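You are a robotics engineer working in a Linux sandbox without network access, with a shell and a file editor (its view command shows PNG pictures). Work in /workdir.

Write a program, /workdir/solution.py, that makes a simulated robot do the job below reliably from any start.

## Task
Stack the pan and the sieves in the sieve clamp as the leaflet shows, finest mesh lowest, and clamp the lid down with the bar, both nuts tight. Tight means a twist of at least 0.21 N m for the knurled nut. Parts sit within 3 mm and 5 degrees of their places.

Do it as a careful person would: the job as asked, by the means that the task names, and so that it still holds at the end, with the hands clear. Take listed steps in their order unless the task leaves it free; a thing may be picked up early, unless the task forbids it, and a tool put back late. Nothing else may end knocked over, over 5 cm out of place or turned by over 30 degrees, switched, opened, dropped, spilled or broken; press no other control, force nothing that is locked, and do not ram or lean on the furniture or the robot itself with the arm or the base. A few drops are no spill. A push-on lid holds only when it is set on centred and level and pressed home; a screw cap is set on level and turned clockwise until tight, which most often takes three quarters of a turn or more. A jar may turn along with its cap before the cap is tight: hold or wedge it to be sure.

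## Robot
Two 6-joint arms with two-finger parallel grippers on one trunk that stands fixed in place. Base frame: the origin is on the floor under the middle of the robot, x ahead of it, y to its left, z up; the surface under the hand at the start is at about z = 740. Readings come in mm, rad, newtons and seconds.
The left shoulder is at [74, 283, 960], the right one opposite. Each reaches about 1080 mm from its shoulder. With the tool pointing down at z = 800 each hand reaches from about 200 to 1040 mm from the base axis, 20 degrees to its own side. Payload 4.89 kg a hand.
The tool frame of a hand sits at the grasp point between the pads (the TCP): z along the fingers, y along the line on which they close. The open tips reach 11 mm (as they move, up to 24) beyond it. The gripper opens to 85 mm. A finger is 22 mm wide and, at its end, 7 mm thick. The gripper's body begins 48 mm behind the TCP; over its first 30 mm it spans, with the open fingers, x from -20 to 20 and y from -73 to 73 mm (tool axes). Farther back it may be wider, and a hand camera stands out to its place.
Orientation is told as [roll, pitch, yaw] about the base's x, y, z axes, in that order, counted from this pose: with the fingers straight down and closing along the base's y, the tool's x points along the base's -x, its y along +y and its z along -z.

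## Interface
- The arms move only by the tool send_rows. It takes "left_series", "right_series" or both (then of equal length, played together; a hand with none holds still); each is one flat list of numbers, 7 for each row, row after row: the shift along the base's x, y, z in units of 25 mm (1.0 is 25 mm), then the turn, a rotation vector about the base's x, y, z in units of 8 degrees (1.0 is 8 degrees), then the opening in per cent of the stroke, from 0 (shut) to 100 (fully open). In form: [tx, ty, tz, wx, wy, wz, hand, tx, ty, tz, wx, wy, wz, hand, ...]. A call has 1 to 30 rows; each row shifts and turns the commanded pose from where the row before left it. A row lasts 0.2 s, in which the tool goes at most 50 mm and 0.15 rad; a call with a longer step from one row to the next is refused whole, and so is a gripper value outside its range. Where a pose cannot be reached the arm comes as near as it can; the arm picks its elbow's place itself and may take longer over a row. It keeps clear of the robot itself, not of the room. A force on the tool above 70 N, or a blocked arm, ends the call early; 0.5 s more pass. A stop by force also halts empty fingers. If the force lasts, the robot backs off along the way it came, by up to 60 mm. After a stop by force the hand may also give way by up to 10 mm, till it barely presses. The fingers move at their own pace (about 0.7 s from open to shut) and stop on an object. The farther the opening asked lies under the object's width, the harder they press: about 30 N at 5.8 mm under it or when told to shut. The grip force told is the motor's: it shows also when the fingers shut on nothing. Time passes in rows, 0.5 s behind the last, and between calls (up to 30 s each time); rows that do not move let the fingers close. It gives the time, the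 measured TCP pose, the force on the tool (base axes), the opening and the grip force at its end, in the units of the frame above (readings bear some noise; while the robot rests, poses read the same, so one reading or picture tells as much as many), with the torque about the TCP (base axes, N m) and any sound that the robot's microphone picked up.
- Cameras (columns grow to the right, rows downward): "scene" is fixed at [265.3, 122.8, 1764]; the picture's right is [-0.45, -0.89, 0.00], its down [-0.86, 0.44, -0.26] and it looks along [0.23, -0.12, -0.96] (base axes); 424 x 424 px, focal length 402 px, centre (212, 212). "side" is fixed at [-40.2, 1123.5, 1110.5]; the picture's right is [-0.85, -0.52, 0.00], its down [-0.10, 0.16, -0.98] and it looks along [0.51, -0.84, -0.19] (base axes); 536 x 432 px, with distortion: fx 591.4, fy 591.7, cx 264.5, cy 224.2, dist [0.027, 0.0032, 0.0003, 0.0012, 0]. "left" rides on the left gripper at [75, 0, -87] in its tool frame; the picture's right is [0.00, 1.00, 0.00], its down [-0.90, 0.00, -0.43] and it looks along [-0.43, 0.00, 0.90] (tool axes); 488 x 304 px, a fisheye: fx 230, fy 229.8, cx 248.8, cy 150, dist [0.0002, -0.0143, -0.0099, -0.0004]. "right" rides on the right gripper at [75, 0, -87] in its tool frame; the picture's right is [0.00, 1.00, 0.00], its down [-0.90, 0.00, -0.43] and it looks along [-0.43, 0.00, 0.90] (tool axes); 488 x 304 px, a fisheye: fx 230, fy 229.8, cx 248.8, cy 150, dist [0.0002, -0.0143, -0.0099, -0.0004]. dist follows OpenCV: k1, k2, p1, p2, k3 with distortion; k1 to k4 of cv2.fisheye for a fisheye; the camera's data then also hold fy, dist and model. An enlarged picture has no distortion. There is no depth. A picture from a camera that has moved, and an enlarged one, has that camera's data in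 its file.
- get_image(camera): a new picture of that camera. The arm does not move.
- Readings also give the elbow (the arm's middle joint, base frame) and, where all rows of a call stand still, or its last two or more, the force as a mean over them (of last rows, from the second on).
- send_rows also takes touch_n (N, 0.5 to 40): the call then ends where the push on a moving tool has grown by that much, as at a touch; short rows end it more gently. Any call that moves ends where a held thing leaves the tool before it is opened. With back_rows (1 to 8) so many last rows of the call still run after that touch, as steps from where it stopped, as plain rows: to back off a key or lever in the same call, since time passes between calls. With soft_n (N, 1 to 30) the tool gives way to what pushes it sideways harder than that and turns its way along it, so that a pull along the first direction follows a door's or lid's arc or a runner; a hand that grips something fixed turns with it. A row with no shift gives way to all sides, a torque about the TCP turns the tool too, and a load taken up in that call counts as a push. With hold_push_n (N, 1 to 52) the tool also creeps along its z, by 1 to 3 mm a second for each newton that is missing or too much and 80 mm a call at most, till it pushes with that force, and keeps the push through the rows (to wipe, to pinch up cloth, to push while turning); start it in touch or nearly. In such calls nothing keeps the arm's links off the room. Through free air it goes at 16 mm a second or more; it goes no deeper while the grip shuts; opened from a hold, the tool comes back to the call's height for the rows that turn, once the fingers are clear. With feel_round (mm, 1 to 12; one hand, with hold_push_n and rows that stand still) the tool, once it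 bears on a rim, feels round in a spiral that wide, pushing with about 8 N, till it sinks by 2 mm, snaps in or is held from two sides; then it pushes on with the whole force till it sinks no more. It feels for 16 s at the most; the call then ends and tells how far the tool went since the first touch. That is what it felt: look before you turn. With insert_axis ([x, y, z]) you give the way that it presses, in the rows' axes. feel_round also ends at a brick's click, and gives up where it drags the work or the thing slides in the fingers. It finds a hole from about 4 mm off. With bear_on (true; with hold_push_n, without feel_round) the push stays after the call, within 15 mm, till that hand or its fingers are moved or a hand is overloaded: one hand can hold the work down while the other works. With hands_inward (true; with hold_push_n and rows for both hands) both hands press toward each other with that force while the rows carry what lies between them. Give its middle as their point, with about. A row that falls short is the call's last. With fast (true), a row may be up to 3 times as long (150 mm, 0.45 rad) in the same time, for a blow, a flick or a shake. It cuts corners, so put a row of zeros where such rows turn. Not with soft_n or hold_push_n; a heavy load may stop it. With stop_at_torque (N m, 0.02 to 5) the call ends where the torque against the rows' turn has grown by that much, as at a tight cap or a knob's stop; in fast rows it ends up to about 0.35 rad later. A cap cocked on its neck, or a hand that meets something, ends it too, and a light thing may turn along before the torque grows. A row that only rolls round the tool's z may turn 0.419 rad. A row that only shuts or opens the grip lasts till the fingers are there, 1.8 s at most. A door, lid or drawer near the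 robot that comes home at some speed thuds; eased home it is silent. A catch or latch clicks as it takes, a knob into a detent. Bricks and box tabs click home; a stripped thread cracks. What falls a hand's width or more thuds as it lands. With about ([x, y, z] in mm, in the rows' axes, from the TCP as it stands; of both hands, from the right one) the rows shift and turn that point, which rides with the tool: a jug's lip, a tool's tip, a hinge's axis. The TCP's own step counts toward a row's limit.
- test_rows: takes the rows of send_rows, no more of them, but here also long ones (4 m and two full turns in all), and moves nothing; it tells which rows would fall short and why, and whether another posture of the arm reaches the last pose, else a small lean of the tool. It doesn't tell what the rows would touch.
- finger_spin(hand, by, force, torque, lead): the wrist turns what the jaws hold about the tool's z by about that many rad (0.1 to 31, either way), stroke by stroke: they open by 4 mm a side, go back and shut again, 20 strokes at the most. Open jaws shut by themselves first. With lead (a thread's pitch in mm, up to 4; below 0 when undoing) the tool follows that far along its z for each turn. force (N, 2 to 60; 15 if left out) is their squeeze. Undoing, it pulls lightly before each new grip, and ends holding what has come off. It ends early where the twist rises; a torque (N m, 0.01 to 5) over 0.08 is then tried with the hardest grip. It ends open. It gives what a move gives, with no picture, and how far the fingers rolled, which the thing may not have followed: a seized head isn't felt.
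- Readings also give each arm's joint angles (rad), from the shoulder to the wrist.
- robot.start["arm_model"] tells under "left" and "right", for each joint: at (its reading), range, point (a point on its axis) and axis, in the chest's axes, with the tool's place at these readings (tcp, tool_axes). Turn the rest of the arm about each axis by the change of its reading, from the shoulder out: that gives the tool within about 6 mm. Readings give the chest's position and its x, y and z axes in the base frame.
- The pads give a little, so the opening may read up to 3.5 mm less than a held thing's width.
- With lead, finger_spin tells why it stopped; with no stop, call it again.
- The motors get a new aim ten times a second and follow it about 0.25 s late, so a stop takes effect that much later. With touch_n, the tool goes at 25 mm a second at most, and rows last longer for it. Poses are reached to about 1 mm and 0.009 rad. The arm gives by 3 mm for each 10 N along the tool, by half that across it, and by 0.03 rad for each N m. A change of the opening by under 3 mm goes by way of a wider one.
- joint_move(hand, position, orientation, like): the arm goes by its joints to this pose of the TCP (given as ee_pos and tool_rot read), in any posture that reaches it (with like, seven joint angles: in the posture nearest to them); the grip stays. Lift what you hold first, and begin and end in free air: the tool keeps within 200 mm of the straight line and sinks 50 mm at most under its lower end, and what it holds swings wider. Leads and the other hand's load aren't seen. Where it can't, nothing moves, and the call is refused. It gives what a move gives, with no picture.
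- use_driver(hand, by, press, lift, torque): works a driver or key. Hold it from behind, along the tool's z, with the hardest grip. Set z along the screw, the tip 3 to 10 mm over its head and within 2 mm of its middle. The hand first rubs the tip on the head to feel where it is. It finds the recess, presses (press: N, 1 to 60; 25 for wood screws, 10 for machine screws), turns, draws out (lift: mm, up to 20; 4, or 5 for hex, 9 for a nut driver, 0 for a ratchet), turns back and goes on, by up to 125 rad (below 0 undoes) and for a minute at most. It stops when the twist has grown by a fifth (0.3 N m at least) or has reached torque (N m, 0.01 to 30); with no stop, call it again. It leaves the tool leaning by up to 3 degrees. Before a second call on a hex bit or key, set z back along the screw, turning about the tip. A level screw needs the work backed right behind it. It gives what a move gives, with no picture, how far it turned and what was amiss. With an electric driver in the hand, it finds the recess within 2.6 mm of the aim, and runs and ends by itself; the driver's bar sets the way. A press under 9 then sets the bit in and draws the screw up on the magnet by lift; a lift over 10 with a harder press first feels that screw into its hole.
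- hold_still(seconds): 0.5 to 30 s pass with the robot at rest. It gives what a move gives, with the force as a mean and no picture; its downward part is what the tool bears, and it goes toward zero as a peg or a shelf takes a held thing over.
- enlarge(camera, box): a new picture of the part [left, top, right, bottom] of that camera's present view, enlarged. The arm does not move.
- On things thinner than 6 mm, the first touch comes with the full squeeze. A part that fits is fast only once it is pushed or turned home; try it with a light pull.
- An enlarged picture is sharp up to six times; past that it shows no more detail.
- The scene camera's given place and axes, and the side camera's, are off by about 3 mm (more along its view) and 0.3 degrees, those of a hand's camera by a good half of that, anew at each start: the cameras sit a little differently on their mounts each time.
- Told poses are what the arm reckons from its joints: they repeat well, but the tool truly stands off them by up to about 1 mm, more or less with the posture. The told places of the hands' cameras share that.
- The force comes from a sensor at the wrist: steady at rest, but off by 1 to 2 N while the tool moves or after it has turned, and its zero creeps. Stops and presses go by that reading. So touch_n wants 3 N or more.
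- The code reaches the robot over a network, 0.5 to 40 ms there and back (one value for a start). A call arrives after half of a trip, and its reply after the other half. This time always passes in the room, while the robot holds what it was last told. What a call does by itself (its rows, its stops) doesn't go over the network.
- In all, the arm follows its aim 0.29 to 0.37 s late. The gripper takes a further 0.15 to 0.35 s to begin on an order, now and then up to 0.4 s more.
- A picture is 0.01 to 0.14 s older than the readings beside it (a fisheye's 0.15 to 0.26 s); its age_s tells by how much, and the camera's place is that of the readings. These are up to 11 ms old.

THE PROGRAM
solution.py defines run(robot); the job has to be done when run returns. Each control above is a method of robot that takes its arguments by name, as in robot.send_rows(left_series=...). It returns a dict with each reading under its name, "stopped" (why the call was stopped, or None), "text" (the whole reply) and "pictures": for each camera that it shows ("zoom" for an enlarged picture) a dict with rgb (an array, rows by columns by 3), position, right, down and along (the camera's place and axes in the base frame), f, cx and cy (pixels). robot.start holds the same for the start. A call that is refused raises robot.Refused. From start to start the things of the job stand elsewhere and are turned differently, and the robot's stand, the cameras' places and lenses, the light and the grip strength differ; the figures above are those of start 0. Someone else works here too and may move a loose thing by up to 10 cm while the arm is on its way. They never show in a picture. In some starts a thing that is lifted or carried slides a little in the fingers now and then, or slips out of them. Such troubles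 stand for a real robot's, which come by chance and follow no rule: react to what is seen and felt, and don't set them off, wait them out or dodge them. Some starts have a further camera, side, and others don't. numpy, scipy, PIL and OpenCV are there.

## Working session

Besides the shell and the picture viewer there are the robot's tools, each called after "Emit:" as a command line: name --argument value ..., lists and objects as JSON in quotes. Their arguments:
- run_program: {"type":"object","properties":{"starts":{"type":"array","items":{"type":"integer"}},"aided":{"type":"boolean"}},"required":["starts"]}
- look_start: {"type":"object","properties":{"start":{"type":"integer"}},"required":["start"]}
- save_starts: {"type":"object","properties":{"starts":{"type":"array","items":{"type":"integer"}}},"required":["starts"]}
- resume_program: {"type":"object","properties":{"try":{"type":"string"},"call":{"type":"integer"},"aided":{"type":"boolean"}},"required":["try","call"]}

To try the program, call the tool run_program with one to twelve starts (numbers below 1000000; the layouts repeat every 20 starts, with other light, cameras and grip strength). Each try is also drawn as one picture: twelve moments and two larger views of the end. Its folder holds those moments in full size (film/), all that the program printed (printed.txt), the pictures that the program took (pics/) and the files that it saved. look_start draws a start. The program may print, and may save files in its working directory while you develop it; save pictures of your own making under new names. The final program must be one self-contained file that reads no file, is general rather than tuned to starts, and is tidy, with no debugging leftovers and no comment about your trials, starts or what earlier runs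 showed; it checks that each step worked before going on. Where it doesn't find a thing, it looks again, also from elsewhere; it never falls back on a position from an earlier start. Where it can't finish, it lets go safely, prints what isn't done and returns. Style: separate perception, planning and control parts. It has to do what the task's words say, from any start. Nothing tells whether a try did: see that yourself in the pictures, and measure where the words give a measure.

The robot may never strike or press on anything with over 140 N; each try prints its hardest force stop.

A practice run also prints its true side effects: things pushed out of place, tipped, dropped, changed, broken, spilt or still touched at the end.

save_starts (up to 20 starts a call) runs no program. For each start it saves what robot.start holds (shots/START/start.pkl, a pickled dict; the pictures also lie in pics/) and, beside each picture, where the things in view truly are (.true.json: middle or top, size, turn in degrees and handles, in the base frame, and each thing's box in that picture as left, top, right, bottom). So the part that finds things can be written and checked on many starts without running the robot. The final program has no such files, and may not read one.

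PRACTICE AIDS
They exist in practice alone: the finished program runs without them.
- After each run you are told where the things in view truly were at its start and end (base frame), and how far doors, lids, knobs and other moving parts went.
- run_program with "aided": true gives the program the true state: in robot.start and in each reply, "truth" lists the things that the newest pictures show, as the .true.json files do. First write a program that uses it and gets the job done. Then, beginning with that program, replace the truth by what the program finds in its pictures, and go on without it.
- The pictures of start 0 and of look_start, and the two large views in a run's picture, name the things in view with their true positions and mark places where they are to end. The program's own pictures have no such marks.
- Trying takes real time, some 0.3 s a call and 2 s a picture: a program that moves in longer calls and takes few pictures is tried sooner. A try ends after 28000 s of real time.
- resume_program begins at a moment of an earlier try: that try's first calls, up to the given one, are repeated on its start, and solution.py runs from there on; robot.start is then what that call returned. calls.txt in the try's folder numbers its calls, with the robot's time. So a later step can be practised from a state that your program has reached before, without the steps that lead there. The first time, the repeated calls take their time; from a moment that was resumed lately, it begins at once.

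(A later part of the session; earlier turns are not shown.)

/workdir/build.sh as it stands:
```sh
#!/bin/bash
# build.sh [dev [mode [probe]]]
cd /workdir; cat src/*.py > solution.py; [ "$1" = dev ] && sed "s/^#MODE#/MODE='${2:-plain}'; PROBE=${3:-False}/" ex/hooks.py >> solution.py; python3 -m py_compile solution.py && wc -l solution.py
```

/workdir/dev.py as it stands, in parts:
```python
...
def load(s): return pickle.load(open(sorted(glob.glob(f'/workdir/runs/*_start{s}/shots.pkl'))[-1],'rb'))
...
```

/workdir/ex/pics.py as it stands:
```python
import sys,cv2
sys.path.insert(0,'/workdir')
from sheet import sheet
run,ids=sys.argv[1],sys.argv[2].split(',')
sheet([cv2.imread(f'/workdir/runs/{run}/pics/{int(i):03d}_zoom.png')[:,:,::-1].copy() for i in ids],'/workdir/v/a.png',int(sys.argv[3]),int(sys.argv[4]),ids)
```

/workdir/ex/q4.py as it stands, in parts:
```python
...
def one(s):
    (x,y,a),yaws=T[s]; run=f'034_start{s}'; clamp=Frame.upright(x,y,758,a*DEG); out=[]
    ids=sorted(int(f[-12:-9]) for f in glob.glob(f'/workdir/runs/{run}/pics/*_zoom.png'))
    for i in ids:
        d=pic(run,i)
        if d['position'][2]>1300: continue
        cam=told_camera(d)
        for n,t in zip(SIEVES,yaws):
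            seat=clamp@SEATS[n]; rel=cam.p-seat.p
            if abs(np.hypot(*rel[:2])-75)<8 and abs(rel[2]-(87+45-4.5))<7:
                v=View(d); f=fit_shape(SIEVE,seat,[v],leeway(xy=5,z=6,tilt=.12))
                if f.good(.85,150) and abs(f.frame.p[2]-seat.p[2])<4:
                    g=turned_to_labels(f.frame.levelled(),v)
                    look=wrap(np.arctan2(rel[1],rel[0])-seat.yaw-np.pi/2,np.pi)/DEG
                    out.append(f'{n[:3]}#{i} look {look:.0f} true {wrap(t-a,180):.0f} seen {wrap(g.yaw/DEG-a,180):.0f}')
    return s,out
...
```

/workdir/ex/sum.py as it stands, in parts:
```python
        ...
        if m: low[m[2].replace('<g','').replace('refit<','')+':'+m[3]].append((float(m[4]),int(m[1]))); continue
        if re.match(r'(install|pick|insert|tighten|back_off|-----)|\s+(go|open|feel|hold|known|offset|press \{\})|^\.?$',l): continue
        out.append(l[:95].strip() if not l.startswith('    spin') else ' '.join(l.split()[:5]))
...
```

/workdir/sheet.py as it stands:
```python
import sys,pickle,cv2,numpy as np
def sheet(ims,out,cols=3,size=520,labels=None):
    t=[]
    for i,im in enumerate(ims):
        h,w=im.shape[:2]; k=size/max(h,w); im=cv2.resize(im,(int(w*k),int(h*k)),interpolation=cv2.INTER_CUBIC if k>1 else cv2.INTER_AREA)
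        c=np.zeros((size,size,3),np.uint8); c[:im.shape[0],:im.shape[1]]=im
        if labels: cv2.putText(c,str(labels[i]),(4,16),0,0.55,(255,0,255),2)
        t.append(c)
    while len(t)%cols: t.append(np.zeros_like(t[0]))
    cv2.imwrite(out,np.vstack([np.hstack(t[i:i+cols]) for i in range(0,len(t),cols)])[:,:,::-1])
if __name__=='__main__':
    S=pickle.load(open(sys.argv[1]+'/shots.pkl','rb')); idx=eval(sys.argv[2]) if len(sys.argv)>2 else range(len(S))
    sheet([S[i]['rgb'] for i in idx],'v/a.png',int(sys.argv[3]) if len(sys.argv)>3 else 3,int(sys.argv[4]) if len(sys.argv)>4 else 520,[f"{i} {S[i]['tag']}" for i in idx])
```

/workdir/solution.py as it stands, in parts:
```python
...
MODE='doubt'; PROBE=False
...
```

Emit:
run_program --starts '[261,264,265,266]' --aided false

```text
start 261: the program ran to its end; ended at 1338 s after 445 calls; force stops 0; side effects: none; picture: runs/036_start261/film.png
truly, at the start (base frame, mm): sieve clamp middle [536.0, -152.0, 843.0], turned -31.0 degrees; sieve pan middle [741.0, -110.0, 754.0], turned -18.0 degrees; purple sieve middle [862.0, -61.0, 754.0], turned 168.0 degrees; blue sieve middle [545.0, 264.0, 756.0], turned 66.0 degrees; green sieve middle [749.0, -328.0, 758.0], turned -117.0 degrees; yellow sieve middle [669.0, 135.0, 758.0], turned 179.0 degrees; orange sieve middle [819.0, 147.0, 758.0], turned 32.0 degrees; red sieve middle [517.0, 103.0, 754.0], turned -159.0 degrees; sieve lid middle [624.0, -4.0, 757.0], turned -177.0 degrees; clamp bar middle [838.0, -521.0, 753.0], turned 10.0 degrees; knurled nut middle [841.0, -365.0, 752.0], turned 177.0 degrees; knurled nut middle [921.0, -453.0, 751.0], turned 58.0 degrees; sieve tray middle [745.0, 170.0, 745.0], turned -90.0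 degrees; sieve clamp tray middle [745.0, -380.0, 746.0], turned -90.0 degrees
truly, at the end (base frame, mm): sieve clamp middle [536.0, -152.0, 843.0], turned -30.0 degrees; sieve pan middle [536.0, -152.0, 772.0], turned -30.0 degrees; purple sieve middle [536.0, -152.0, 794.0], turned -31.0 degrees; blue sieve middle [536.0, -152.0, 816.0], turned -31.0 degrees; green sieve middle [536.0, -151.0, 838.0], turned -30.0 degrees; yellow sieve middle [536.0, -151.0, 860.0], turned 150.0 degrees; orange sieve middle [535.0, -152.0, 882.0], turned -32.0 degrees; red sieve middle [535.0, -152.0, 904.0], turned 149.0 degrees; sieve lid middle [536.0, -152.0, 929.0], turned 107.0 degrees; clamp bar middle [535.0, -152.0, 927.0], turned -30.0 degrees; knurled nut middle [589.0, -183.0, 941.0], turned 57.0 degrees; knurled nut middle [482.0, -120.0, 941.0], turned -45.0 degrees
rr [-0.1  0.2 -0.1]
    open 0 r [ 589.5 -182.7  959.1] yaw 45 tilt 0.0 F[1.3, -1.6, 0.3] w 29.6 t 1323.4  
    open 40 r [ 589.9 -182.7  958.9] yaw 12 tilt 0.2 F[-1.3, 0.8, 0.1] w 40.2 t 1331.1  
    twist 0.4 True [(0.45, -0.28, 33, 42.9)]
    go 1 r [ 589.6 -182.8 1003.5] yaw 12 tilt 0.2 F[-0.5, 1.0, -0.3] w 40.2 t 1333.1   err [-0.2 -0.2 -0.4]
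  fit#137 find_nut<g NUT p[ 589.5 -183.   949.1] d[ 0.2  0.2 -4.5] tilt 0.0 yaw -30.5 sup 0.99/125 0.1s
  gap -0.9
    go 3 r [ 250.  -285.7  900.4] yaw 90 tilt 0.1 F[0.0, -0.5, -1.1] w 40.2 t 1338.0   err [0.  0.3 0.4]
Done.
END real 1576 cpu 150
                                                                                                                                                                                                                                                                                                                                                                                                                                                                                                                                                                                                                                                                                                                                                                                                                                                                                                                                                                                                                                                                                                                                                                                                                                                                                                                                                                                                                                                                                                                                                                                                                                                                                                                                                                                                                                                                                                                                                                            .

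start 264: the program ran to its end; ended at 1264 s after 431 calls; force stops 0; side effects: none; picture: runs/036_start264/film.png
truly, at the start (base frame, mm): sieve clamp middle [598.0, 104.0, 843.0], turned 170.0 degrees; sieve pan middle [604.0, -198.0, 758.0], turned -152.0 degrees; purple sieve middle [760.0, 86.0, 754.0], turned -1.0 degrees; blue sieve middle [530.0, 300.0, 758.0], turned 15.0 degrees; green sieve middle [738.0, -149.0, 758.0], turned -85.0 degrees; yellow sieve middle [645.0, 264.0, 758.0], turned -90.0 degrees; orange sieve middle [753.0, 376.0, 758.0], turned -90.0 degrees; red sieve middle [408.0, 66.0, 754.0], turned -83.0 degrees; sieve lid middle [645.0, 376.0, 761.0], turned -90.0 degrees; clamp bar middle [817.0, -275.0, 755.0], turned -42.0 degrees; knurled nut middle [561.0, -286.0, 752.0], turned -74.0 degrees; knurled nut middle [635.0, -30.0, 748.0], turned 142.0 degrees; sieve clamp tray middle [635.0, -214.0, 746.0], turned -85.0 degrees; sieve tray middle [645.0, 320.0, 745.0], turned -90.0 degrees
truly, at the end (base frame, mm): sieve clamp middle [597.0, 104.0, 843.0], turned 170.0 degrees; sieve pan middle [598.0, 104.0, 772.0], turned 170.0 degrees; purple sieve middle [597.0, 104.0, 794.0], turned -9.0 degrees; blue sieve middle [598.0, 104.0, 816.0], turned 168.0 degrees; green sieve middle [597.0, 104.0, 838.0], turned -10.0 degrees; yellow sieve middle [598.0, 104.0, 860.0], turned 170.0 degrees; orange sieve middle [597.0, 104.0, 882.0], turned 170.0 degrees; red sieve middle [597.0, 103.0, 904.0], turned -10.0 degrees; sieve lid middle [597.0, 103.0, 929.0], turned 170.0 degrees; clamp bar middle [598.0, 104.0, 927.0], turned -9.0 degrees; knurled nut middle [536.0, 115.0, 941.0], turned -107.0 degrees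; knurled nut middle [659.0, 94.0, 941.0], turned 89.0 degrees; sieve clamp tray middle [635.0, -214.0, 746.0], turned -85.0 degrees
.0   err [-0.3 -0.4  0.1]
    open 0 r [658.6  93.6 959.5] yaw 65 tilt 0.0 F[-0.9, 0.8, 0.2] w 29.6 t 1251.2  
    open 40 r [658.9  93.9 959.2] yaw 43 tilt 0.1 F[-0.4, 0.0, -0.1] w 40.0 t 1256.2  
    twist 0.4 True [(0.35, -0.23, 23, 35.6)]
    go 1 r [ 658.7   94.  1003.3] yaw 43 tilt 0.1 F[-0.1, -0.3, -0.6] w 40.0 t 1258.4   err [-0.3  0.  -0.9]
  fit#130 find_nut<g NUT p[659.4  94.3 948.7] d[ 0.3  0.3 -4.9] tilt 0.0 yaw -9.6 sup 1.00/125 0.1s
  gap -1.3
    go 3 r [ 249.7 -286.2  900.8] yaw 90 tilt 0.1 F[-0.3, 0.6, 0.4] w 40.0 t 1263.7   err [-0.3 -0.2  0.8]
Done.
END real 1631 cpu 143
                                                                                                                                                                                                                                                                                                                                                                                                                                                                                                                                                                                                                                                                                                                                                                                                                                                                                                                                                                                                                                                                                                                                                                                                                                                                                                                                                                                                                                                                                                                                                                                                                                                                                                                                     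                                                                                                                                                                                                                                       .

start 265: the program ran to its end; ended at 1270 s after 435 calls; force stops 0; side effects: none; picture: runs/036_start265/film.png
truly, at the start (base frame, mm): sieve clamp middle [781.0, -70.0, 843.0], turned -9.0 degrees; sieve pan middle [614.0, -67.0, 754.0], turned -62.0 degrees; purple sieve middle [816.0, 97.0, 754.0], turned 156.0 degrees; blue sieve middle [686.0, 356.0, 758.0], turned 171.0 degrees; green sieve middle [841.0, -295.0, 758.0], turned -134.0 degrees; yellow sieve middle [656.0, 222.0, 758.0], turned 16.0 degrees; orange sieve middle [873.0, 375.0, 758.0], turned -52.0 degrees; red sieve middle [529.0, 63.0, 754.0], turned 47.0 degrees; sieve lid middle [492.0, 194.0, 757.0], turned 10.0 degrees; clamp bar middle [912.0, -404.0, 756.0], turned -160.0 degrees; knurled nut middle [678.0, -352.0, 752.0], turned 123.0 degrees; knurled nut middle [683.0, -408.0, 752.0], turned -8.0 degrees; sieve clamp tray middle [731.0, -324.0, 746.0], turned -83.0 degrees; sieve tray middle [746.0, 306.0, 745.0], turned -90.0 degrees
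truly, at the end (base frame, mm): sieve clamp middle [781.0, -70.0, 843.0], turned -9.0 degrees; sieve pan middle [781.0, -70.0, 772.0], turned -8.0 degrees; purple sieve middle [782.0, -70.0, 794.0], turned 170.0 degrees; blue sieve middle [782.0, -70.0, 816.0], turned -10.0 degrees; green sieve middle [782.0, -70.0, 838.0], turned 170.0 degrees; yellow sieve middle [781.0, -71.0, 860.0], turned -9.0 degrees; orange sieve middle [781.0, -70.0, 882.0], turned -8.0 degrees; red sieve middle [782.0, -70.0, 904.0], turned -10.0 degrees; sieve lid middle [781.0, -70.0, 929.0], turned 1.0 degrees; clamp bar middle [781.0, -70.0, 927.0], turned -8.0 degrees; knurled nut middle [720.0, -60.0, 941.0], turned 48.0 degrees; knurled nut middle [843.0, -80.0, 941.0], turned 25.0 degrees
58.2   err [-0.   0.2 -0.3]
    open 0 r [843.1 -79.3 959.1] yaw 49 tilt 0.1 F[0.7, 0.4, -0.6] w 29.6 t 1259.4  
    open 40 r [843.2 -79.3 958.9] yaw 39 tilt 0.2 F[-0.4, 0.1, 0.3] w 40.0 t 1262.4  
    twist 0.4 True [(0.43, -0.22, 10, 40.1)]
    go 1 r [ 843.3  -79.3 1004.2] yaw 39 tilt 0.2 F[-0.6, 0.3, 0.0] w 40.0 t 1264.5   err [ 0.1 -0.1  0.3]
  fit#134 find_nut<g NUT p[843.3 -79.8 949. ] d[ 0.5  0.2 -4.6] tilt 0.0 yaw -8.7 sup 1.00/125 0.1s
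  gap -1.0
    go 3 r [ 249.9 -286.1  900.4] yaw 90 tilt 0.3 F[2.2, -1.7, -0.4] w 40.0 t 1270.2   err [-0.1 -0.1  0.4]
Done.
END real 1545 cpu 126
                                                                                                                                                                                                                                                                                                                                                                                                                                                                                                                                                                                                                                                                                                                                                                                                                                                                                                                                                                                                                                                                                                                                                                                                                                                                                                                                                                                                                                                                                                                                                                                                                                                                                                                                                                                                                                                                                                                                                                            .

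start 266: the program ran to its end; ended at 1276 s after 434 calls; force stops 0; side effects: none; picture: runs/036_start266/film.png
truly, at the start (base frame, mm): sieve clamp middle [690.0, 62.0, 843.0], turned -90.0 degrees; sieve pan middle [695.0, -174.0, 758.0], turned -90.0 degrees; purple sieve middle [823.0, 65.0, 754.0], turned -92.0 degrees; blue sieve middle [587.0, 376.0, 758.0], turned -89.0 degrees; green sieve middle [696.0, -274.0, 758.0], turned 94.0 degrees; yellow sieve middle [696.0, 265.0, 758.0], turned -89.0 degrees; orange sieve middle [803.0, 378.0, 758.0], turned -89.0 degrees; red sieve middle [378.0, 194.0, 754.0], turned 102.0 degrees; sieve lid middle [695.0, 377.0, 761.0], turned -89.0 degrees; clamp bar middle [540.0, 39.0, 746.0], turned -134.0 degrees; knurled nut middle [811.0, -363.0, 750.0], turned -157.0 degrees; knurled nut middle [871.0, -284.0, 751.0], turned 61.0 degrees; sieve tray middle [696.0, 321.0, 745.0], turned -89.0 degrees; sieve clamp tray middle [695.0, -230.0, 746.0], turned -90.0 degrees
truly, at the end (base frame, mm): sieve clamp middle [690.0, 62.0, 843.0], turned -90.0 degrees; sieve pan middle [690.0, 61.0, 772.0], turned -90.0 degrees; purple sieve middle [690.0, 61.0, 794.0], turned -90.0 degrees; blue sieve middle [690.0, 62.0, 816.0], turned -90.0 degrees; green sieve middle [690.0, 61.0, 838.0], turned 89.0 degrees; yellow sieve middle [690.0, 62.0, 860.0], turned -91.0 degrees; orange sieve middle [689.0, 62.0, 882.0], turned -89.0 degrees; red sieve middle [689.0, 61.0, 904.0], turned -91.0 degrees; sieve lid middle [689.0, 62.0, 929.0], turned -179.0 degrees; clamp bar middle [689.0, 63.0, 927.0], turned 90.0 degrees; knurled nut middle [690.0, 0.0, 941.0], turned -152.0 degrees; knurled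 nut middle [689.0, 124.0, 941.0], turned 40.0 degrees
59.9   err [ 0.3 -0.5  0.5]
    open 0 r [690.1   0.  960.4] yaw 58 tilt 0.2 F[-1.7, 0.7, 0.3] w 29.4 t 1261.1  
    open 40 r [690.5   0.1 959.6] yaw 13 tilt 0.2 F[2.6, -1.2, 1.9] w 40.0 t 1268.8  
    twist 0.4 True [(0.41, -0.2, 45, 28.5)]
    go 1 r [ 690.    -0.2 1004.7] yaw 13 tilt 0.2 F[2.5, -1.2, 1.4] w 40.0 t 1270.8   err [-0.4 -0.4  0.1]
  fit#133 find_nut<g NUT p[690.2  -0.3 949.7] d[-1.1 -0.7 -4. ] tilt 0.0 yaw -89.5 sup 1.00/125 0.1s
  gap -0.3
    go 3 r [ 250.3 -285.8  899. ] yaw 90 tilt 0.1 F[-1.2, 0.9, -1.5] w 40.0 t 1276.2   err [ 0.3  0.2 -1. ]
Done.
END real 1552 cpu 134
                                                                                                                                                                                                                                                                                                                                                                                                                                                                                                                                                                                                                                                                                                                                                                                                                                                                                                                                                                                                                                                                                                                                                                                                                                                                                                                                                                                                                                                                                                                                                                                                                                                                                                                                                                                                                   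                                                                                                                                                         .
```

```bash
cd /workdir; cp -r src v/src_036; for d in runs/036*; do echo == $d; grep -vE "^\s|^(install|insert|back_off|tighten|pick|END)" $d/printed.txt | sed -E 's/ real [0-9]+//' | cut -c1-130 | tr '\n' '|'; echo; grep "SEATED" $d/printed.txt | grep False; done
```

```text
== runs/036_start261
PLAN {'first nut', 'purple sieve', 'lid'} {'purple sieve': 2, 'pan': 1, 'lid': 2, 'bar': 1}|survey|INJECTED askew pan|pan: the pan sits askew|purple sieve: INJECTED blind purple sieve|set_aside right|INJECTED askew purple sieve|purple sieve: the purple sieve sits askew|INJECTED askew purple sieve|lid: INJECTED blind lid|set_aside left|INJECTED askew lid|lid: the lid sits askew|INJECTED askew lid|INJECTED askew bar|bar: the bar sits askew|first nut: INJECTED blind first nut|set_aside right|set_aside right|Done.|
== runs/036_start264
PLAN {'lid', 'first nut', 'green sieve'} {'blue sieve': 2, 'red sieve': 1, 'lid': 1, 'bar': 1}|survey|blue sieve: the blue sieve is not where it was looked for|survey|INJECTED askew blue sieve|blue sieve: the blue sieve sits askew|INJECTED askew blue sieve|green sieve: INJECTED blind green sieve|set_aside right|INJECTED askew red sieve|red sieve: the red sieve sits askew|lid: INJECTED blind lid|set_aside left|INJECTED askew lid|lid: the lid sits askew|INJECTED askew bar|bar: the bar sits askew|first nut: INJECTED blind first nut|set_aside left|Done.|
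== runs/036_start265
PLAN {'bar', 'second nut', 'orange sieve'} {'blue sieve': 2, 'yellow sieve': 1, 'lid': 2, 'bar': 1}|survey|INJECTED askew blue sieve|blue sieve: the blue sieve sits askew|INJECTED askew blue sieve|INJECTED askew yellow sieve|yellow sieve: the yellow sieve sits askew|orange sieve: INJECTED blind orange sieve|set_aside left|INJECTED askew lid|lid: the lid sits askew|INJECTED askew lid|bar: INJECTED blind bar|set_aside right|INJECTED askew bar|bar: the bar sits askew|second nut: INJECTED blind second nut|set_aside right|Done.|
== runs/036_start266
PLAN {'purple sieve', 'first nut', 'lid'} {'yellow sieve': 2, 'orange sieve': 1, 'lid': 1, 'bar': 1}|survey|purple sieve: INJECTED blind purple sieve|set_aside right|INJECTED askew yellow sieve|yellow sieve: the yellow sieve sits askew|INJECTED askew yellow sieve|INJECTED askew orange sieve|orange sieve: the orange sieve sits askew|lid: INJECTED blind lid|set_aside left|INJECTED askew lid|lid: the lid sits askew|INJECTED askew bar|bar: the bar sits askew|set_aside right|first nut: INJECTED blind first nut|set_aside right|set_aside right|Done.|
```

```bash
cd /workdir; ./build.sh; awk 'length>120{print FILENAME": "FNR}' solution.py; grep -c "_ST\|MODE" solution.py; cp solution.py v/solution_037.py
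```

```text
1798 solution.py
0
```

Emit:
run_program --starts '[267,268,269,270,271,272,273,274,275,276,277,278]' --aided false

```text
start 267: the program ran to its end; ended at 973 s after 317 calls; force stops 0; side effects: none; picture: runs/037_start267/film.png
truly, at the start (base frame, mm): sieve clamp middle [662.0, -91.0, 843.0], turned -171.0 degrees; sieve pan middle [665.0, -269.0, 758.0], turned 149.0 degrees; purple sieve middle [806.0, 149.0, 758.0], turned 171.0 degrees; blue sieve middle [645.0, 275.0, 758.0], turned 116.0 degrees; green sieve middle [440.0, -112.0, 754.0], turned 73.0 degrees; yellow sieve middle [695.0, 164.0, 758.0], turned -90.0 degrees; orange sieve middle [775.0, 303.0, 758.0], turned -17.0 degrees; red sieve middle [587.0, 164.0, 758.0], turned -90.0 degrees; sieve lid middle [394.0, 239.0, 757.0], turned -167.0 degrees; clamp bar middle [867.0, -483.0, 746.0], turned 173.0 degrees; knurled nut middle [571.0, -411.0, 752.0], turned 171.0 degrees; knurled nut middle [908.0, -342.0, 748.0], turned 60.0 degrees; sieve clamp tray middle [695.0, -330.0, 746.0], turned -90.0 degrees; sieve tray middle [695.0, 220.0, 745.0], turned -90.0 degrees; sieve stack leaflet middle [973.0, -63.0, 873.0], turned -90.0 degrees
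truly, at the end (base frame, mm): sieve clamp middle [662.0, -91.0, 843.0], turned -171.0 degrees; sieve pan middle [662.0, -91.0, 772.0], turned -171.0 degrees; purple sieve middle [662.0, -91.0, 794.0], turned -170.0 degrees; blue sieve middle [662.0, -91.0, 816.0], turned 9.0 degrees; green sieve middle [662.0, -91.0, 838.0], turned 9.0 degrees; yellow sieve middle [662.0, -91.0, 860.0], turned -172.0 degrees; orange sieve middle [661.0, -91.0, 882.0], turned 8.0 degrees; red sieve middle [662.0, -92.0, 904.0], turned 9.0 degrees; sieve lid middle [662.0, -92.0, 929.0], turned 157.0 degrees; clamp bar middle [662.0, -92.0, 927.0], turned -171.0 degrees; knurled nut middle [601.0, -101.0, 941.0], turned 151.0 degrees; knurled nut middle [723.0, -81.0, 941.0], turned 79.0 degrees
Done.

start 268: the program ran to its end; ended at 949 s after 310 calls; force stops 0; side effects: none; picture: runs/037_start268/film.png
truly, at the start (base frame, mm): sieve clamp middle [599.0, -47.0, 843.0], turned -141.0 degrees; sieve pan middle [721.0, -326.0, 758.0], turned -13.0 degrees; purple sieve middle [782.0, 69.0, 756.0], turned 60.0 degrees; blue sieve middle [561.0, 276.0, 758.0], turned -88.0 degrees; green sieve middle [771.0, -138.0, 754.0], turned -112.0 degrees; yellow sieve middle [793.0, 187.0, 758.0], turned -2.0 degrees; orange sieve middle [777.0, 283.0, 758.0], turned -88.0 degrees; red sieve middle [546.0, 164.0, 758.0], turned -112.0 degrees; sieve lid middle [664.0, 223.0, 761.0], turned -114.0 degrees; clamp bar middle [587.0, -354.0, 757.0], turned -74.0 degrees; knurled nut middle [679.0, -187.0, 748.0], turned -115.0 degrees; knurled nut middle [817.0, -418.0, 752.0], turned 143.0 degrees; sieve clamp tray middle [675.0, -335.0, 746.0], turned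 -91.0 degrees; sieve tray middle [671.0, 224.0, 745.0], turned -88.0 degrees; sieve stack leaflet middle [960.0, -69.0, 873.0], turned -88.0 degrees
truly, at the end (base frame, mm): sieve clamp middle [599.0, -47.0, 843.0], turned -141.0 degrees; sieve pan middle [599.0, -47.0, 772.0], turned 38.0 degrees; purple sieve middle [599.0, -48.0, 794.0], turned 39.0 degrees; blue sieve middle [600.0, -47.0, 816.0], turned -141.0 degrees; green sieve middle [599.0, -48.0, 838.0], turned -141.0 degrees; yellow sieve middle [599.0, -47.0, 860.0], turned 37.0 degrees; orange sieve middle [599.0, -47.0, 882.0], turned -140.0 degrees; red sieve middle [600.0, -47.0, 904.0], turned -142.0 degrees; sieve lid middle [599.0, -47.0, 929.0], turned -119.0 degrees; clamp bar middle [599.0, -47.0, 927.0], turned 40.0 degrees; knurled nut middle [647.0, -8.0, 941.0], turned -155.0 degrees; knurled nut middle [551.0, -86.0, 941.0], turned 108.0 degrees
Done.

start 269: the program ran to its end; ended at 1042 s after 351 calls; force stops 0; side effects: none; picture: runs/037_start269/film.png
truly, at the start (base frame, mm): sieve clamp middle [532.0, 52.0, 843.0], turned 56.0 degrees; sieve pan middle [765.0, -180.0, 758.0], turned 127.0 degrees; purple sieve middle [813.0, 242.0, 758.0], turned 154.0 degrees; blue sieve middle [630.0, 391.0, 758.0], turned 66.0 degrees; green sieve middle [762.0, -300.0, 758.0], turned -36.0 degrees; yellow sieve middle [695.0, 264.0, 758.0], turned -90.0 degrees; orange sieve middle [809.0, 393.0, 758.0], turned -131.0 degrees; red sieve middle [587.0, 264.0, 758.0], turned -90.0 degrees; sieve lid middle [452.0, 347.0, 757.0], turned -80.0 degrees; clamp bar middle [533.0, -292.0, 757.0], turned -24.0 degrees; knurled nut middle [734.0, -396.0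, 748.0], turned 106.0 degrees; knurled nut middle [816.0, -44.0, 748.0], turned 46.0 degrees; sieve tray middle [695.0, 320.0, 745.0], turned -90.0 degrees; sieve clamp tray middle [695.0, -230.0, 746.0], turned -90.0 degrees
truly, at the end (base frame, mm): sieve clamp middle [532.0, 52.0, 843.0], turned 56.0 degrees; sieve pan middle [532.0, 52.0, 772.0], turned 56.0 degrees; purple sieve middle [531.0, 52.0, 794.0], turned 55.0 degrees; blue sieve middle [532.0, 52.0, 816.0], turned 56.0 degrees; green sieve middle [532.0, 53.0, 838.0], turned 54.0 degrees; yellow sieve middle [532.0, 52.0, 860.0], turned -125.0 degrees; orange sieve middle [532.0, 52.0, 882.0], turned -126.0 degrees; red sieve middle [531.0, 52.0, 904.0], turned -124.0 degrees; sieve lid middle [531.0, 52.0, 929.0], turned -115.0 degrees; clamp bar middle [532.0, 52.0, 927.0], turned 56.0 degrees; knurled nut middle [497.0, 1.0, 941.0], turned 88.0 degrees; knurled nut middle [566.0, 103.0, 941.0], turned 81.0 degrees
pan: the pan is not where it was looked for
purple sieve: the purple sieve left the fingers
Done.

start 270: the program ran to its end; ended at 1131 s after 384 calls; force stops 0; side effects: none; picture: runs/037_start270/film.png
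truly, at the start (base frame, mm): sieve clamp middle [775.0, -6.0, 843.0], turned 72.0 degrees; sieve pan middle [544.0, -36.0, 754.0], turned 82.0 degrees; purple sieve middle [725.0, 205.0, 758.0], turned 11.0 degrees; blue sieve middle [554.0, 356.0, 758.0], turned -94.0 degrees; green sieve middle [717.0, -218.0, 758.0], turned -55.0 degrees; yellow sieve middle [522.0, 67.0, 754.0], turned -96.0 degrees; orange sieve middle [787.0, 339.0, 758.0], turned 40.0 degrees; red sieve middle [547.0, 244.0, 758.0], turned -94.0 degrees; sieve lid middle [662.0, 349.0, 761.0], turned -94.0 degrees; clamp bar middle [615.0, -332.0, 750.0], turned 26.0 degrees; knurled nut middle [417.0, -304.0, 748.0], turned 146.0 degrees; knurled nut middle [828.0, -202.0, 752.0], turned -164.0 degrees; sieve tray middle [658.0, 293.0, 745.0], turned -94.0 degrees; sieve clamp tray middle [695.0, -280.0, 746.0], turned -90.0 degrees
truly, at the end (base frame, mm): sieve clamp middle [775.0, -6.0, 843.0], turned 71.0 degrees; sieve pan middle [775.0, -6.0, 772.0], turned 71.0 degrees; purple sieve middle [775.0, -7.0, 794.0], turned -109.0 degrees; blue sieve middle [775.0, -7.0, 816.0], turned -109.0 degrees; green sieve middle [775.0, -7.0, 838.0], turned -109.0 degrees; yellow sieve middle [775.0, -6.0, 860.0], turned -110.0 degrees; orange sieve middle [775.0, -7.0, 882.0], turned 71.0 degrees; red sieve middle [774.0, -7.0, 904.0], turned -109.0 degrees; sieve lid middle [775.0, -7.0, 929.0], turned -112.0 degrees; clamp bar middle [775.0, -6.0, 927.0], turned 72.0 degrees; knurled nut middle [755.0, -65.0, 941.0], turned 59.0 degrees; knurled nut middle [794.0, 53.0, 941.0], turned 108.0 degrees
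blue sieve: the blue sieve is not where it was looked for
first nut: the first nut left the fingers
Done.

start 271: the program ran to its end; ended at 1000 s after 313 calls; force stops 0; side effects: none; picture: runs/037_start271/film.png
truly, at the start (base frame, mm): sieve clamp middle [703.0, -17.0, 843.0], turned -22.0 degrees; sieve pan middle [344.0, -153.0, 754.0], turned -89.0 degrees; purple sieve middle [754.0, 186.0, 758.0], turned -65.0 degrees; blue sieve middle [537.0, 326.0, 758.0], turned -90.0 degrees; green sieve middle [662.0, -295.0, 758.0], turned 52.0 degrees; yellow sieve middle [645.0, 214.0, 758.0], turned -90.0 degrees; orange sieve middle [498.0, 11.0, 754.0], turned 44.0 degrees; red sieve middle [537.0, 214.0, 758.0], turned -90.0 degrees; sieve lid middle [645.0, 326.0, 761.0], turned -90.0 degrees; clamp bar middle [566.0, -336.0, 757.0], turned -79.0 degrees; knurled nut middle [526.0, -147.0, 750.0], turned 22.0 degrees; knurled nut middle [754.0, -358.0, 752.0], turned 16.0 degrees; sieve tray middle [645.0, 270.0, 745.0], turned -90.0 degrees; sieve clamp tray middle [645.0, -280.0, 746.0], turned -90.0 degrees; sieve stack leaflet middle [925.0, 40.0, 873.0], turned -91.0 degrees
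truly, at the end (base frame, mm): sieve clamp middle [703.0, -17.0, 843.0], turned -22.0 degrees; sieve pan middle [703.0, -17.0, 772.0], turned -22.0 degrees; purple sieve middle [703.0, -17.0, 794.0], turned 157.0 degrees; blue sieve middle [703.0, -17.0, 816.0], turned 157.0 degrees; green sieve middle [702.0, -17.0, 838.0], turned 158.0 degrees; yellow sieve middle [703.0, -17.0, 860.0], turned 157.0 degrees; orange sieve middle [702.0, -16.0, 882.0], turned -23.0 degrees; red sieve middle [702.0, -17.0, 904.0], turned -21.0 degrees; sieve lid middle [703.0, -17.0, 929.0], turned -111.0 degrees; clamp bar middle [703.0, -17.0, 927.0], turned -22.0 degrees; knurled nut middle [760.0, -40.0, 941.0], turned 105.0 degrees; knurled nut middle [645.0, 6.0, 941.0], turned 17.0 degrees; sieve clamp tray middle [645.0, -280.0, 746.0], turned -90.0 degrees
Done.

start 272: the program ran to its end; ended at 1100 s after 357 calls; force stops 0; side effects: none; picture: runs/037_start272/film.png
truly, at the start (base frame, mm): sieve clamp middle [692.0, -166.0, 843.0], turned -177.0 degrees; sieve pan middle [423.0, -268.0, 754.0], turned -124.0 degrees; purple sieve middle [751.0, 109.0, 758.0], turned -92.0 degrees; blue sieve middle [331.0, 37.0, 754.0], turned 11.0 degrees; green sieve middle [642.0, -335.0, 758.0], turned -43.0 degrees; yellow sieve middle [657.0, 82.0, 758.0], turned -97.0 degrees; orange sieve middle [754.0, 221.0, 758.0], turned -92.0 degrees; red sieve middle [540.0, 230.0, 758.0], turned -77.0 degrees; sieve lid middle [646.0, 224.0, 761.0], turned -92.0 degrees; clamp bar middle [506.0, -80.0, 746.0], turned 94.0 degrees; knurled nut middle [536.0, -303.0, 752.0], turned 119.0 degrees; knurled nut middle [561.0, -436.0, 752.0], turned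 115.0 degrees; sieve clamp tray middle [645.0, -380.0, 746.0], turned -90.0 degrees; sieve tray middle [645.0, 168.0, 745.0], turned -92.0 degrees
truly, at the end (base frame, mm): sieve clamp middle [692.0, -166.0, 843.0], turned -177.0 degrees; sieve pan middle [692.0, -166.0, 772.0], turned 2.0 degrees; purple sieve middle [693.0, -166.0, 794.0], turned -178.0 degrees; blue sieve middle [692.0, -167.0, 816.0], turned 2.0 degrees; green sieve middle [692.0, -167.0, 838.0], turned 3.0 degrees; yellow sieve middle [692.0, -166.0, 860.0], turned -177.0 degrees; orange sieve middle [692.0, -166.0, 882.0], turned -179.0 degrees; red sieve middle [692.0, -166.0, 904.0], turned -179.0 degrees; sieve lid middle [692.0, -167.0, 929.0], turned -135.0 degrees; clamp bar middle [692.0, -166.0, 927.0], turned -177.0 degrees; knurled nut middle [630.0, -169.0, 941.0], turned 147.0 degrees; knurled nut middle [754.0, -163.0, 941.0], turned 142.0 degrees; sieve clamp tray middle [645.0, -380.0, 746.0], turned -90.0 degrees
first nut: the first nut left the fingers
Done.

start 273: the program ran to its end; ended at 947 s after 301 calls; force stops 0; side effects: none; picture: runs/037_start273/film.png
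truly, at the start (base frame, mm): sieve clamp middle [559.0, -55.0, 843.0], turned 121.0 degrees; sieve pan middle [760.0, -254.0, 758.0], turned 21.0 degrees; purple sieve middle [767.0, 35.0, 754.0], turned -19.0 degrees; blue sieve middle [585.0, 320.0, 758.0], turned -93.0 degrees; green sieve middle [779.0, -415.0, 758.0], turned -20.0 degrees; yellow sieve middle [613.0, 422.0, 756.0], turned 169.0 degrees; orange sieve middle [458.0, 146.0, 754.0], turned 27.0 degrees; red sieve middle [776.0, -92.0, 754.0], turned -50.0 degrees; sieve lid middle [693.0, 315.0, 761.0], turned -93.0 degrees; clamp bar middle [685.0, -334.0, 750.0], turned 178.0 degrees; knurled nut middle [671.0, -436.0, 752.0], turned 80.0 degrees; knurled nut middle [626.0, -388.0, 752.0], turned 95.0 degrees; sieve tray middle [690.0, 259.0, 745.0], turned -93.0 degrees; sieve clamp tray middle [698.0, -333.0, 746.0], turned -90.0 degrees
truly, at the end (base frame, mm): sieve clamp middle [558.0, -55.0, 843.0], turned 122.0 degrees; sieve pan middle [558.0, -55.0, 772.0], turned -57.0 degrees; purple sieve middle [559.0, -55.0, 794.0], turned -58.0 degrees; blue sieve middle [558.0, -55.0, 816.0], turned -59.0 degrees; green sieve middle [558.0, -55.0, 838.0], turned 121.0 degrees; yellow sieve middle [559.0, -55.0, 860.0], turned 120.0 degrees; orange sieve middle [559.0, -55.0, 882.0], turned -60.0 degrees; red sieve middle [558.0, -55.0, 904.0], turned -58.0 degrees; sieve lid middle [558.0, -55.0, 929.0], turned -106.0 degrees; clamp bar middle [558.0, -55.0, 927.0], turned 122.0 degrees; knurled nut middle [591.0, -108.0, 941.0], turned -150.0 degrees; knurled nut middle [526.0, -2.0, 941.0], turned 61.0 degrees
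Done.

start 274: the program ran to its end; ended at 964 s after 324 calls; force stops 0; side effects: none; picture: runs/037_start274/film.png
truly, at the start (base frame, mm): sieve clamp middle [580.0, -98.0, 843.0], turned -143.0 degrees; sieve pan middle [772.0, -134.0, 754.0], turned -102.0 degrees; purple sieve middle [586.0, 55.0, 754.0], turned 179.0 degrees; blue sieve middle [573.0, 304.0, 758.0], turned -92.0 degrees; green sieve middle [742.0, 4.0, 754.0], turned 176.0 degrees; yellow sieve middle [680.0, 162.0, 758.0], turned 129.0 degrees; orange sieve middle [788.0, 297.0, 758.0], turned -92.0 degrees; red sieve middle [569.0, 192.0, 758.0], turned -92.0 degrees; sieve lid middle [681.0, 300.0, 761.0], turned -92.0 degrees; clamp bar middle [531.0, -289.0, 757.0], turned -94.0 degrees; knurled nut middle [638.0, -384.0, 752.0], turned 139.0 degrees; knurled nut middle [645.0, -440.0, 753.0], turned -31.0 degrees; sieve clamp tray middle [695.0, -330.0, 746.0], turned -90.0 degrees; sieve tray middle [679.0, 244.0, 745.0], turned -92.0 degrees
truly, at the end (base frame, mm): sieve clamp middle [580.0, -98.0, 843.0], turned -143.0 degrees; sieve pan middle [579.0, -98.0, 772.0], turned -144.0 degrees; purple sieve middle [580.0, -99.0, 794.0], turned -144.0 degrees; blue sieve middle [581.0, -99.0, 816.0], turned -145.0 degrees; green sieve middle [581.0, -99.0, 838.0], turned -145.0 degrees; yellow sieve middle [581.0, -98.0, 860.0], turned -144.0 degrees; orange sieve middle [580.0, -98.0, 882.0], turned -144.0 degrees; red sieve middle [580.0, -98.0, 904.0], turned -143.0 degrees; sieve lid middle [580.0, -99.0, 929.0], turned -146.0 degrees; clamp bar middle [580.0, -99.0, 927.0], turned 37.0 degrees; knurled nut middle [630.0, -61.0, 941.0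], turned 180.0 degrees; knurled nut middle [530.0, -135.0, 941.0], turned -68.0 degrees
red sieve: the red sieve is not where it was looked for
Done.

start 275: the program ran to its end; ended at 969 s after 314 calls; force stops 0; side effects: none; picture: runs/037_start275/film.png
truly, at the start (base frame, mm): sieve clamp middle [775.0, -137.0, 843.0], turned 73.0 degrees; sieve pan middle [667.0, -347.0, 758.0], turned -54.0 degrees; purple sieve middle [803.0, 64.0, 758.0], turned -90.0 degrees; blue sieve middle [538.0, -134.0, 754.0], turned 10.0 degrees; green sieve middle [799.0, -419.0, 758.0], turned -143.0 degrees; yellow sieve middle [581.0, 201.0, 758.0], turned -28.0 degrees; orange sieve middle [803.0, 176.0, 758.0], turned -90.0 degrees; red sieve middle [661.0, 47.0, 758.0], turned -86.0 degrees; sieve lid middle [695.0, 176.0, 761.0], turned -90.0 degrees; clamp bar middle [412.0, -168.0, 746.0], turned 125.0 degrees; knurled nut middle [511.0, -476.0, 750.0], turned -84.0 degrees; knurled nut middle [625.0, -528.0, 752.0], turned -110.0 degrees; sieve clamp tray middle [689.0, -426.0, 746.0], turned -90.0 degrees; sieve tray middle [695.0, 120.0, 745.0], turned -90.0 degrees
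truly, at the end (base frame, mm): sieve clamp middle [775.0, -137.0, 843.0], turned 73.0 degrees; sieve pan middle [776.0, -136.0, 772.0], turned -108.0 degrees; purple sieve middle [776.0, -136.0, 794.0], turned -108.0 degrees; blue sieve middle [776.0, -137.0, 816.0], turned 72.0 degrees; green sieve middle [776.0, -137.0, 838.0], turned -109.0 degrees; yellow sieve middle [777.0, -137.0, 860.0], turned -108.0 degrees; orange sieve middle [776.0, -137.0, 882.0], turned -108.0 degrees; red sieve middle [776.0, -137.0, 904.0], turned -108.0 degrees; sieve lid middle [776.0, -138.0, 929.0], turned -108.0 degrees; clamp bar middle [776.0, -137.0, 927.0], turned -107.0 degrees; knurled nut middle [794.0, -78.0, 941.0], turned -37.0 degrees; knurled nut middle [757.0, -196.0, 941.0], turned -59.0 degrees
Done.

start 276: the program ran to its end; ended at 1001 s after 326 calls; force stops 0; side effects: none; picture: runs/037_start276/film.png
truly, at the start (base frame, mm): sieve clamp middle [684.0, -178.0, 843.0], turned -95.0 degrees; sieve pan middle [785.0, -408.0, 758.0], turned -7.0 degrees; purple sieve middle [772.0, 48.0, 758.0], turned 150.0 degrees; blue sieve middle [781.0, 272.0, 754.0], turned -112.0 degrees; green sieve middle [623.0, -474.0, 758.0], turned 93.0 degrees; yellow sieve middle [562.0, 76.0, 758.0], turned -139.0 degrees; orange sieve middle [891.0, 166.0, 756.0], turned -23.0 degrees; red sieve middle [546.0, -146.0, 754.0], turned 124.0 degrees; sieve lid middle [690.0, 172.0, 761.0], turned -94.0 degrees; clamp bar middle [454.0, -386.0, 753.0], turned -38.0 degrees; knurled nut middle [794.0, -241.0, 748.0], turned -82.0 degrees; knurled nut middle [695.0, -510.0, 752.0], turned 15.0 degrees; sieve clamp tray middle [658.0, -436.0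, 746.0], turned -92.0 degrees; sieve tray middle [686.0, 116.0, 745.0], turned -94.0 degrees
truly, at the end (base frame, mm): sieve clamp middle [684.0, -178.0, 843.0], turned -95.0 degrees; sieve pan middle [685.0, -177.0, 772.0], turned -96.0 degrees; purple sieve middle [684.0, -178.0, 794.0], turned 84.0 degrees; blue sieve middle [685.0, -177.0, 816.0], turned -95.0 degrees; green sieve middle [685.0, -178.0, 838.0], turned 85.0 degrees; yellow sieve middle [684.0, -179.0, 860.0], turned -97.0 degrees; orange sieve middle [684.0, -178.0, 882.0], turned -94.0 degrees; red sieve middle [684.0, -178.0, 904.0], turned 86.0 degrees; sieve lid middle [684.0, -178.0, 929.0], turned -99.0 degrees; clamp bar middle [684.0, -178.0, 927.0], turned 85.0 degrees; knurled nut middle [678.0, -240.0, 941.0], turned -173.0 degrees; knurled nut middle [690.0, -116.0, 941.0], turned 107.0 degrees
Done.

start 277: the program ran to its end; ended at 1050 s after 331 calls; force stops 0; side effects: none; picture: runs/037_start277/film.png
truly, at the start (base frame, mm): sieve clamp middle [665.0, -80.0, 843.0], turned 13.0 degrees; sieve pan middle [471.0, -122.0, 754.0], turned -75.0 degrees; purple sieve middle [735.0, 199.0, 758.0], turned -67.0 degrees; blue sieve middle [479.0, 21.0, 754.0], turned -85.0 degrees; green sieve middle [759.0, -411.0, 758.0], turned 29.0 degrees; yellow sieve middle [727.0, 71.0, 756.0], turned 32.0 degrees; orange sieve middle [740.0, 308.0, 758.0], turned -176.0 degrees; red sieve middle [520.0, 174.0, 758.0], turned -90.0 degrees; sieve lid middle [527.0, 279.0, 761.0], turned 135.0 degrees; clamp bar middle [505.0, -357.0, 759.0], turned 28.0 degrees; knurled nut middle [792.0, -245.0, 752.0], turned 85.0 degrees; knurled nut middle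 [367.0, -259.0, 748.0], turned -89.0 degrees; sieve tray middle [628.0, 230.0, 745.0], turned -90.0 degrees; sieve clamp tray middle [642.0, -327.0, 746.0], turned -93.0 degrees; sieve stack leaflet middle [925.0, -55.0, 873.0], turned -90.0 degrees
truly, at the end (base frame, mm): sieve clamp middle [665.0, -80.0, 843.0], turned 13.0 degrees; sieve pan middle [665.0, -80.0, 772.0], turned 12.0 degrees; purple sieve middle [665.0, -80.0, 794.0], turned -166.0 degrees; blue sieve middle [665.0, -80.0, 816.0], turned -168.0 degrees; green sieve middle [665.0, -80.0, 838.0], turned 12.0 degrees; yellow sieve middle [665.0, -80.0, 860.0], turned 12.0 degrees; orange sieve middle [665.0, -80.0, 882.0], turned -166.0 degrees; red sieve middle [665.0, -81.0, 904.0], turned -166.0 degrees; sieve lid middle [666.0, -80.0, 929.0], turned 12.0 degrees; clamp bar middle [664.0, -81.0, 927.0], turned 13.0 degrees; knurled nut middle [725.0, -66.0, 941.0], turned 9.0 degrees; knurled nut middle [604.0, -94.0, 941.0], turned -151.0 degrees; sieve clamp tray middle [641.0, -343.0, 746.0], turned -91.0 degrees
first nut: the fingers did not get down round the first nut
first nut: the fingers did not get down round the first nut
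Done.

start 278: the program ran to its end; ended at 959 s after 307 calls; force stops 0; side effects: none; picture: runs/037_start278/film.png
truly, at the start (base frame, mm): sieve clamp middle [721.0, -39.0, 843.0], turned 45.0 degrees; sieve pan middle [748.0, -379.0, 758.0], turned -57.0 degrees; purple sieve middle [785.0, 181.0, 758.0], turned -95.0 degrees; blue sieve middle [603.0, 171.0, 758.0], turned 130.0 degrees; green sieve middle [782.0, -251.0, 758.0], turned -15.0 degrees; yellow sieve middle [532.0, -17.0, 754.0], turned -60.0 degrees; orange sieve middle [803.0, 276.0, 758.0], turned -90.0 degrees; red sieve middle [408.0, 107.0, 754.0], turned 135.0 degrees; sieve lid middle [695.0, 276.0, 761.0], turned -90.0 degrees; clamp bar middle [551.0, -234.0, 758.0], turned 91.0 degrees; knurled nut middle [653.0, -350.0, 752.0], turned 76.0 degrees; knurled nut middle [956.0, -331.0, 748.0], turned 16.0 degrees; sieve tray middle [695.0, 220.0, 745.0], turned -90.0 degrees; sieve clamp tray middle [673.0, -333.0, 746.0], turned -91.0 degrees; sieve stack leaflet middle [975.0, -55.0, 873.0], turned -90.0 degrees
truly, at the end (base frame, mm): sieve clamp middle [721.0, -39.0, 843.0], turned 44.0 degrees; sieve pan middle [722.0, -39.0, 772.0], turned 42.0 degrees; purple sieve middle [721.0, -40.0, 794.0], turned -137.0 degrees; blue sieve middle [722.0, -40.0, 816.0], turned 45.0 degrees; green sieve middle [721.0, -40.0, 838.0], turned 44.0 degrees; yellow sieve middle [721.0, -40.0, 860.0], turned -136.0 degrees; orange sieve middle [721.0, -40.0, 882.0], turned -135.0 degrees; red sieve middle [721.0, -40.0, 904.0], turned 45.0 degrees; sieve lid middle [722.0, -41.0, 929.0], turned -135.0 degrees; clamp bar middle [722.0, -40.0, 927.0],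 turned -135.0 degrees; knurled nut middle [677.0, -83.0, 941.0], turned 39.0 degrees; knurled nut middle [766.0, 4.0, 941.0], turned 118.0 degrees
Done.
```

```bash
cd /workdir; ls runs/037_start277/pics | grep png | sed -E 's/_zoom.png//' | tr '\n' ' '; sed -n '205,250p' runs/037_start277/calls.txt | tr '\n' ';'; python3 - <<'E'
import json,glob
for f in sorted(glob.glob('/workdir/runs/037_start277/pics/*_zoom.json')):
    i=int(f[-13:-10])
    if i>190: print(i,json.load(open(f))['position'],end='; ')
E
```

```text
000_left.png 000_right.png 000_scene.png 000_side.png 001 002 007_scene.png 008 009 010 011 012 013 014 015 016 019 022 028 031 033 041 044 047 053 056 058 068 071 074 080 082 085 092 096 098 104 106 109 115 118 120 126 128 130 139 143 145 151 153 156 164 167 169 175 177 179 186 188 191 197 199 201 208 211 214 220 222 224 231 234 237 244 247 255 258 264 266 268 278 282 285 290 292 294 304 307 328 330 347 349 362 364 376 205 459.4 s send_rows;206 464.5 s send_rows;207 466.0 s send_rows;208 466.0 s enlarge;209 470.7 s send_rows;210 476.3 s send_rows;211 476.3 s enlarge;212 478.3 s send_rows;213 481.0 s send_rows;214 483.1 s send_rows;215 490.4 s send_rows;216 491.3 s send_rows;217 492.8 s send_rows;218 492.8 s enlarge;219 497.2 s send_rows;220 503.2 s send_rows;221 503.2 s enlarge;222 505.2 s send_rows;223 507.9 s send_rows;224 513.6 s send_rows;225 515.9 s send_rows;226 515.9 s enlarge;227 521.1 s send_rows;228 521.1 s enlarge;229 523.2 s send_rows;230 523.2 s enlarge;231 525.8 s send_rows;232 527.2 s send_rows;233 529.0 s send_rows;234 598.1 s finger_spin;235 663.2 s finger_spin;236 685.4 s finger_spin;237 690.3 s send_rows;238 690.3 s enlarge;239 696.9 s send_rows;240 698.4 s send_rows;241 698.4 s enlarge;242 703.9 s send_rows;243 706.8 s send_rows;244 706.9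 s enlarge;245 708.8 s send_rows;246 711.5 s send_rows;247 712.8 s send_rows;248 715.1 s send_rows;249 715.1 s enlarge;250 719.5 s send_rows;191 [501.5, 208.7, 912.8]; 197 [500.1, 209.0, 913.3]; 199 [617.5, -20.2, 1084.7]; 201 [618.9, -21.3, 1075.4]; 208 [618.8, -19.4, 1076.7]; 211 [510.7, -217.3, 941.4]; 214 [434.0, -393.8, 904.6]; 220 [434.2, -394.3, 905.9]; 222 [584.5, -65.6, 1072.4]; 224 [584.5, -65.6, 1072.4]; 231 [591.2, -95.6, 1073.0]; 234 [645.9, -249.8, 946.4]; 237 [753.7, -309.3, 901.1]; 244 [646.4, -251.4, 947.3]; 247 [828.7, -309.0, 903.1]; 255 [674.9, -156.1, 1015.7]; 258 [789.9, -319.3, 902.0]; 264 [791.1, -318.8, 901.1]; 266 [652.9, -83.0, 1098.0]; 268 [652.6, -82.2, 1094.9]; 278 [651.6, -81.3, 1096.3]; 282 [220.7, -269.2, 945.8]; 285 [290.8, -257.7, 898.8]; 290 [291.4, -259.0, 897.6]; 292 [530.2, -111.0, 1094.9]; 294 [530.6, -109.4, 1093.6]; 304 [529.7, -111.3, 1089.5]; 307 [530.4, -110.5, 1091.2]; 328 [530.8, -109.8, 1091.2]; 330 [651.4, -83.2, 1091.8]; 347 [650.2, -76.1, 1092.1]; 349 [530.4, -109.8, 1091.5]; 362 [547.6, -143.0, 1090.9]; 364 [651.3, -83.1, 1092.5]; 376 [656.3, -96.1, 1091.4]; 
```

```bash
cd /workdir; python3 ex/pics.py 037_start277 211,214,220,234,237,244,247,255,258 3 480
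```

```text
(no output)
```

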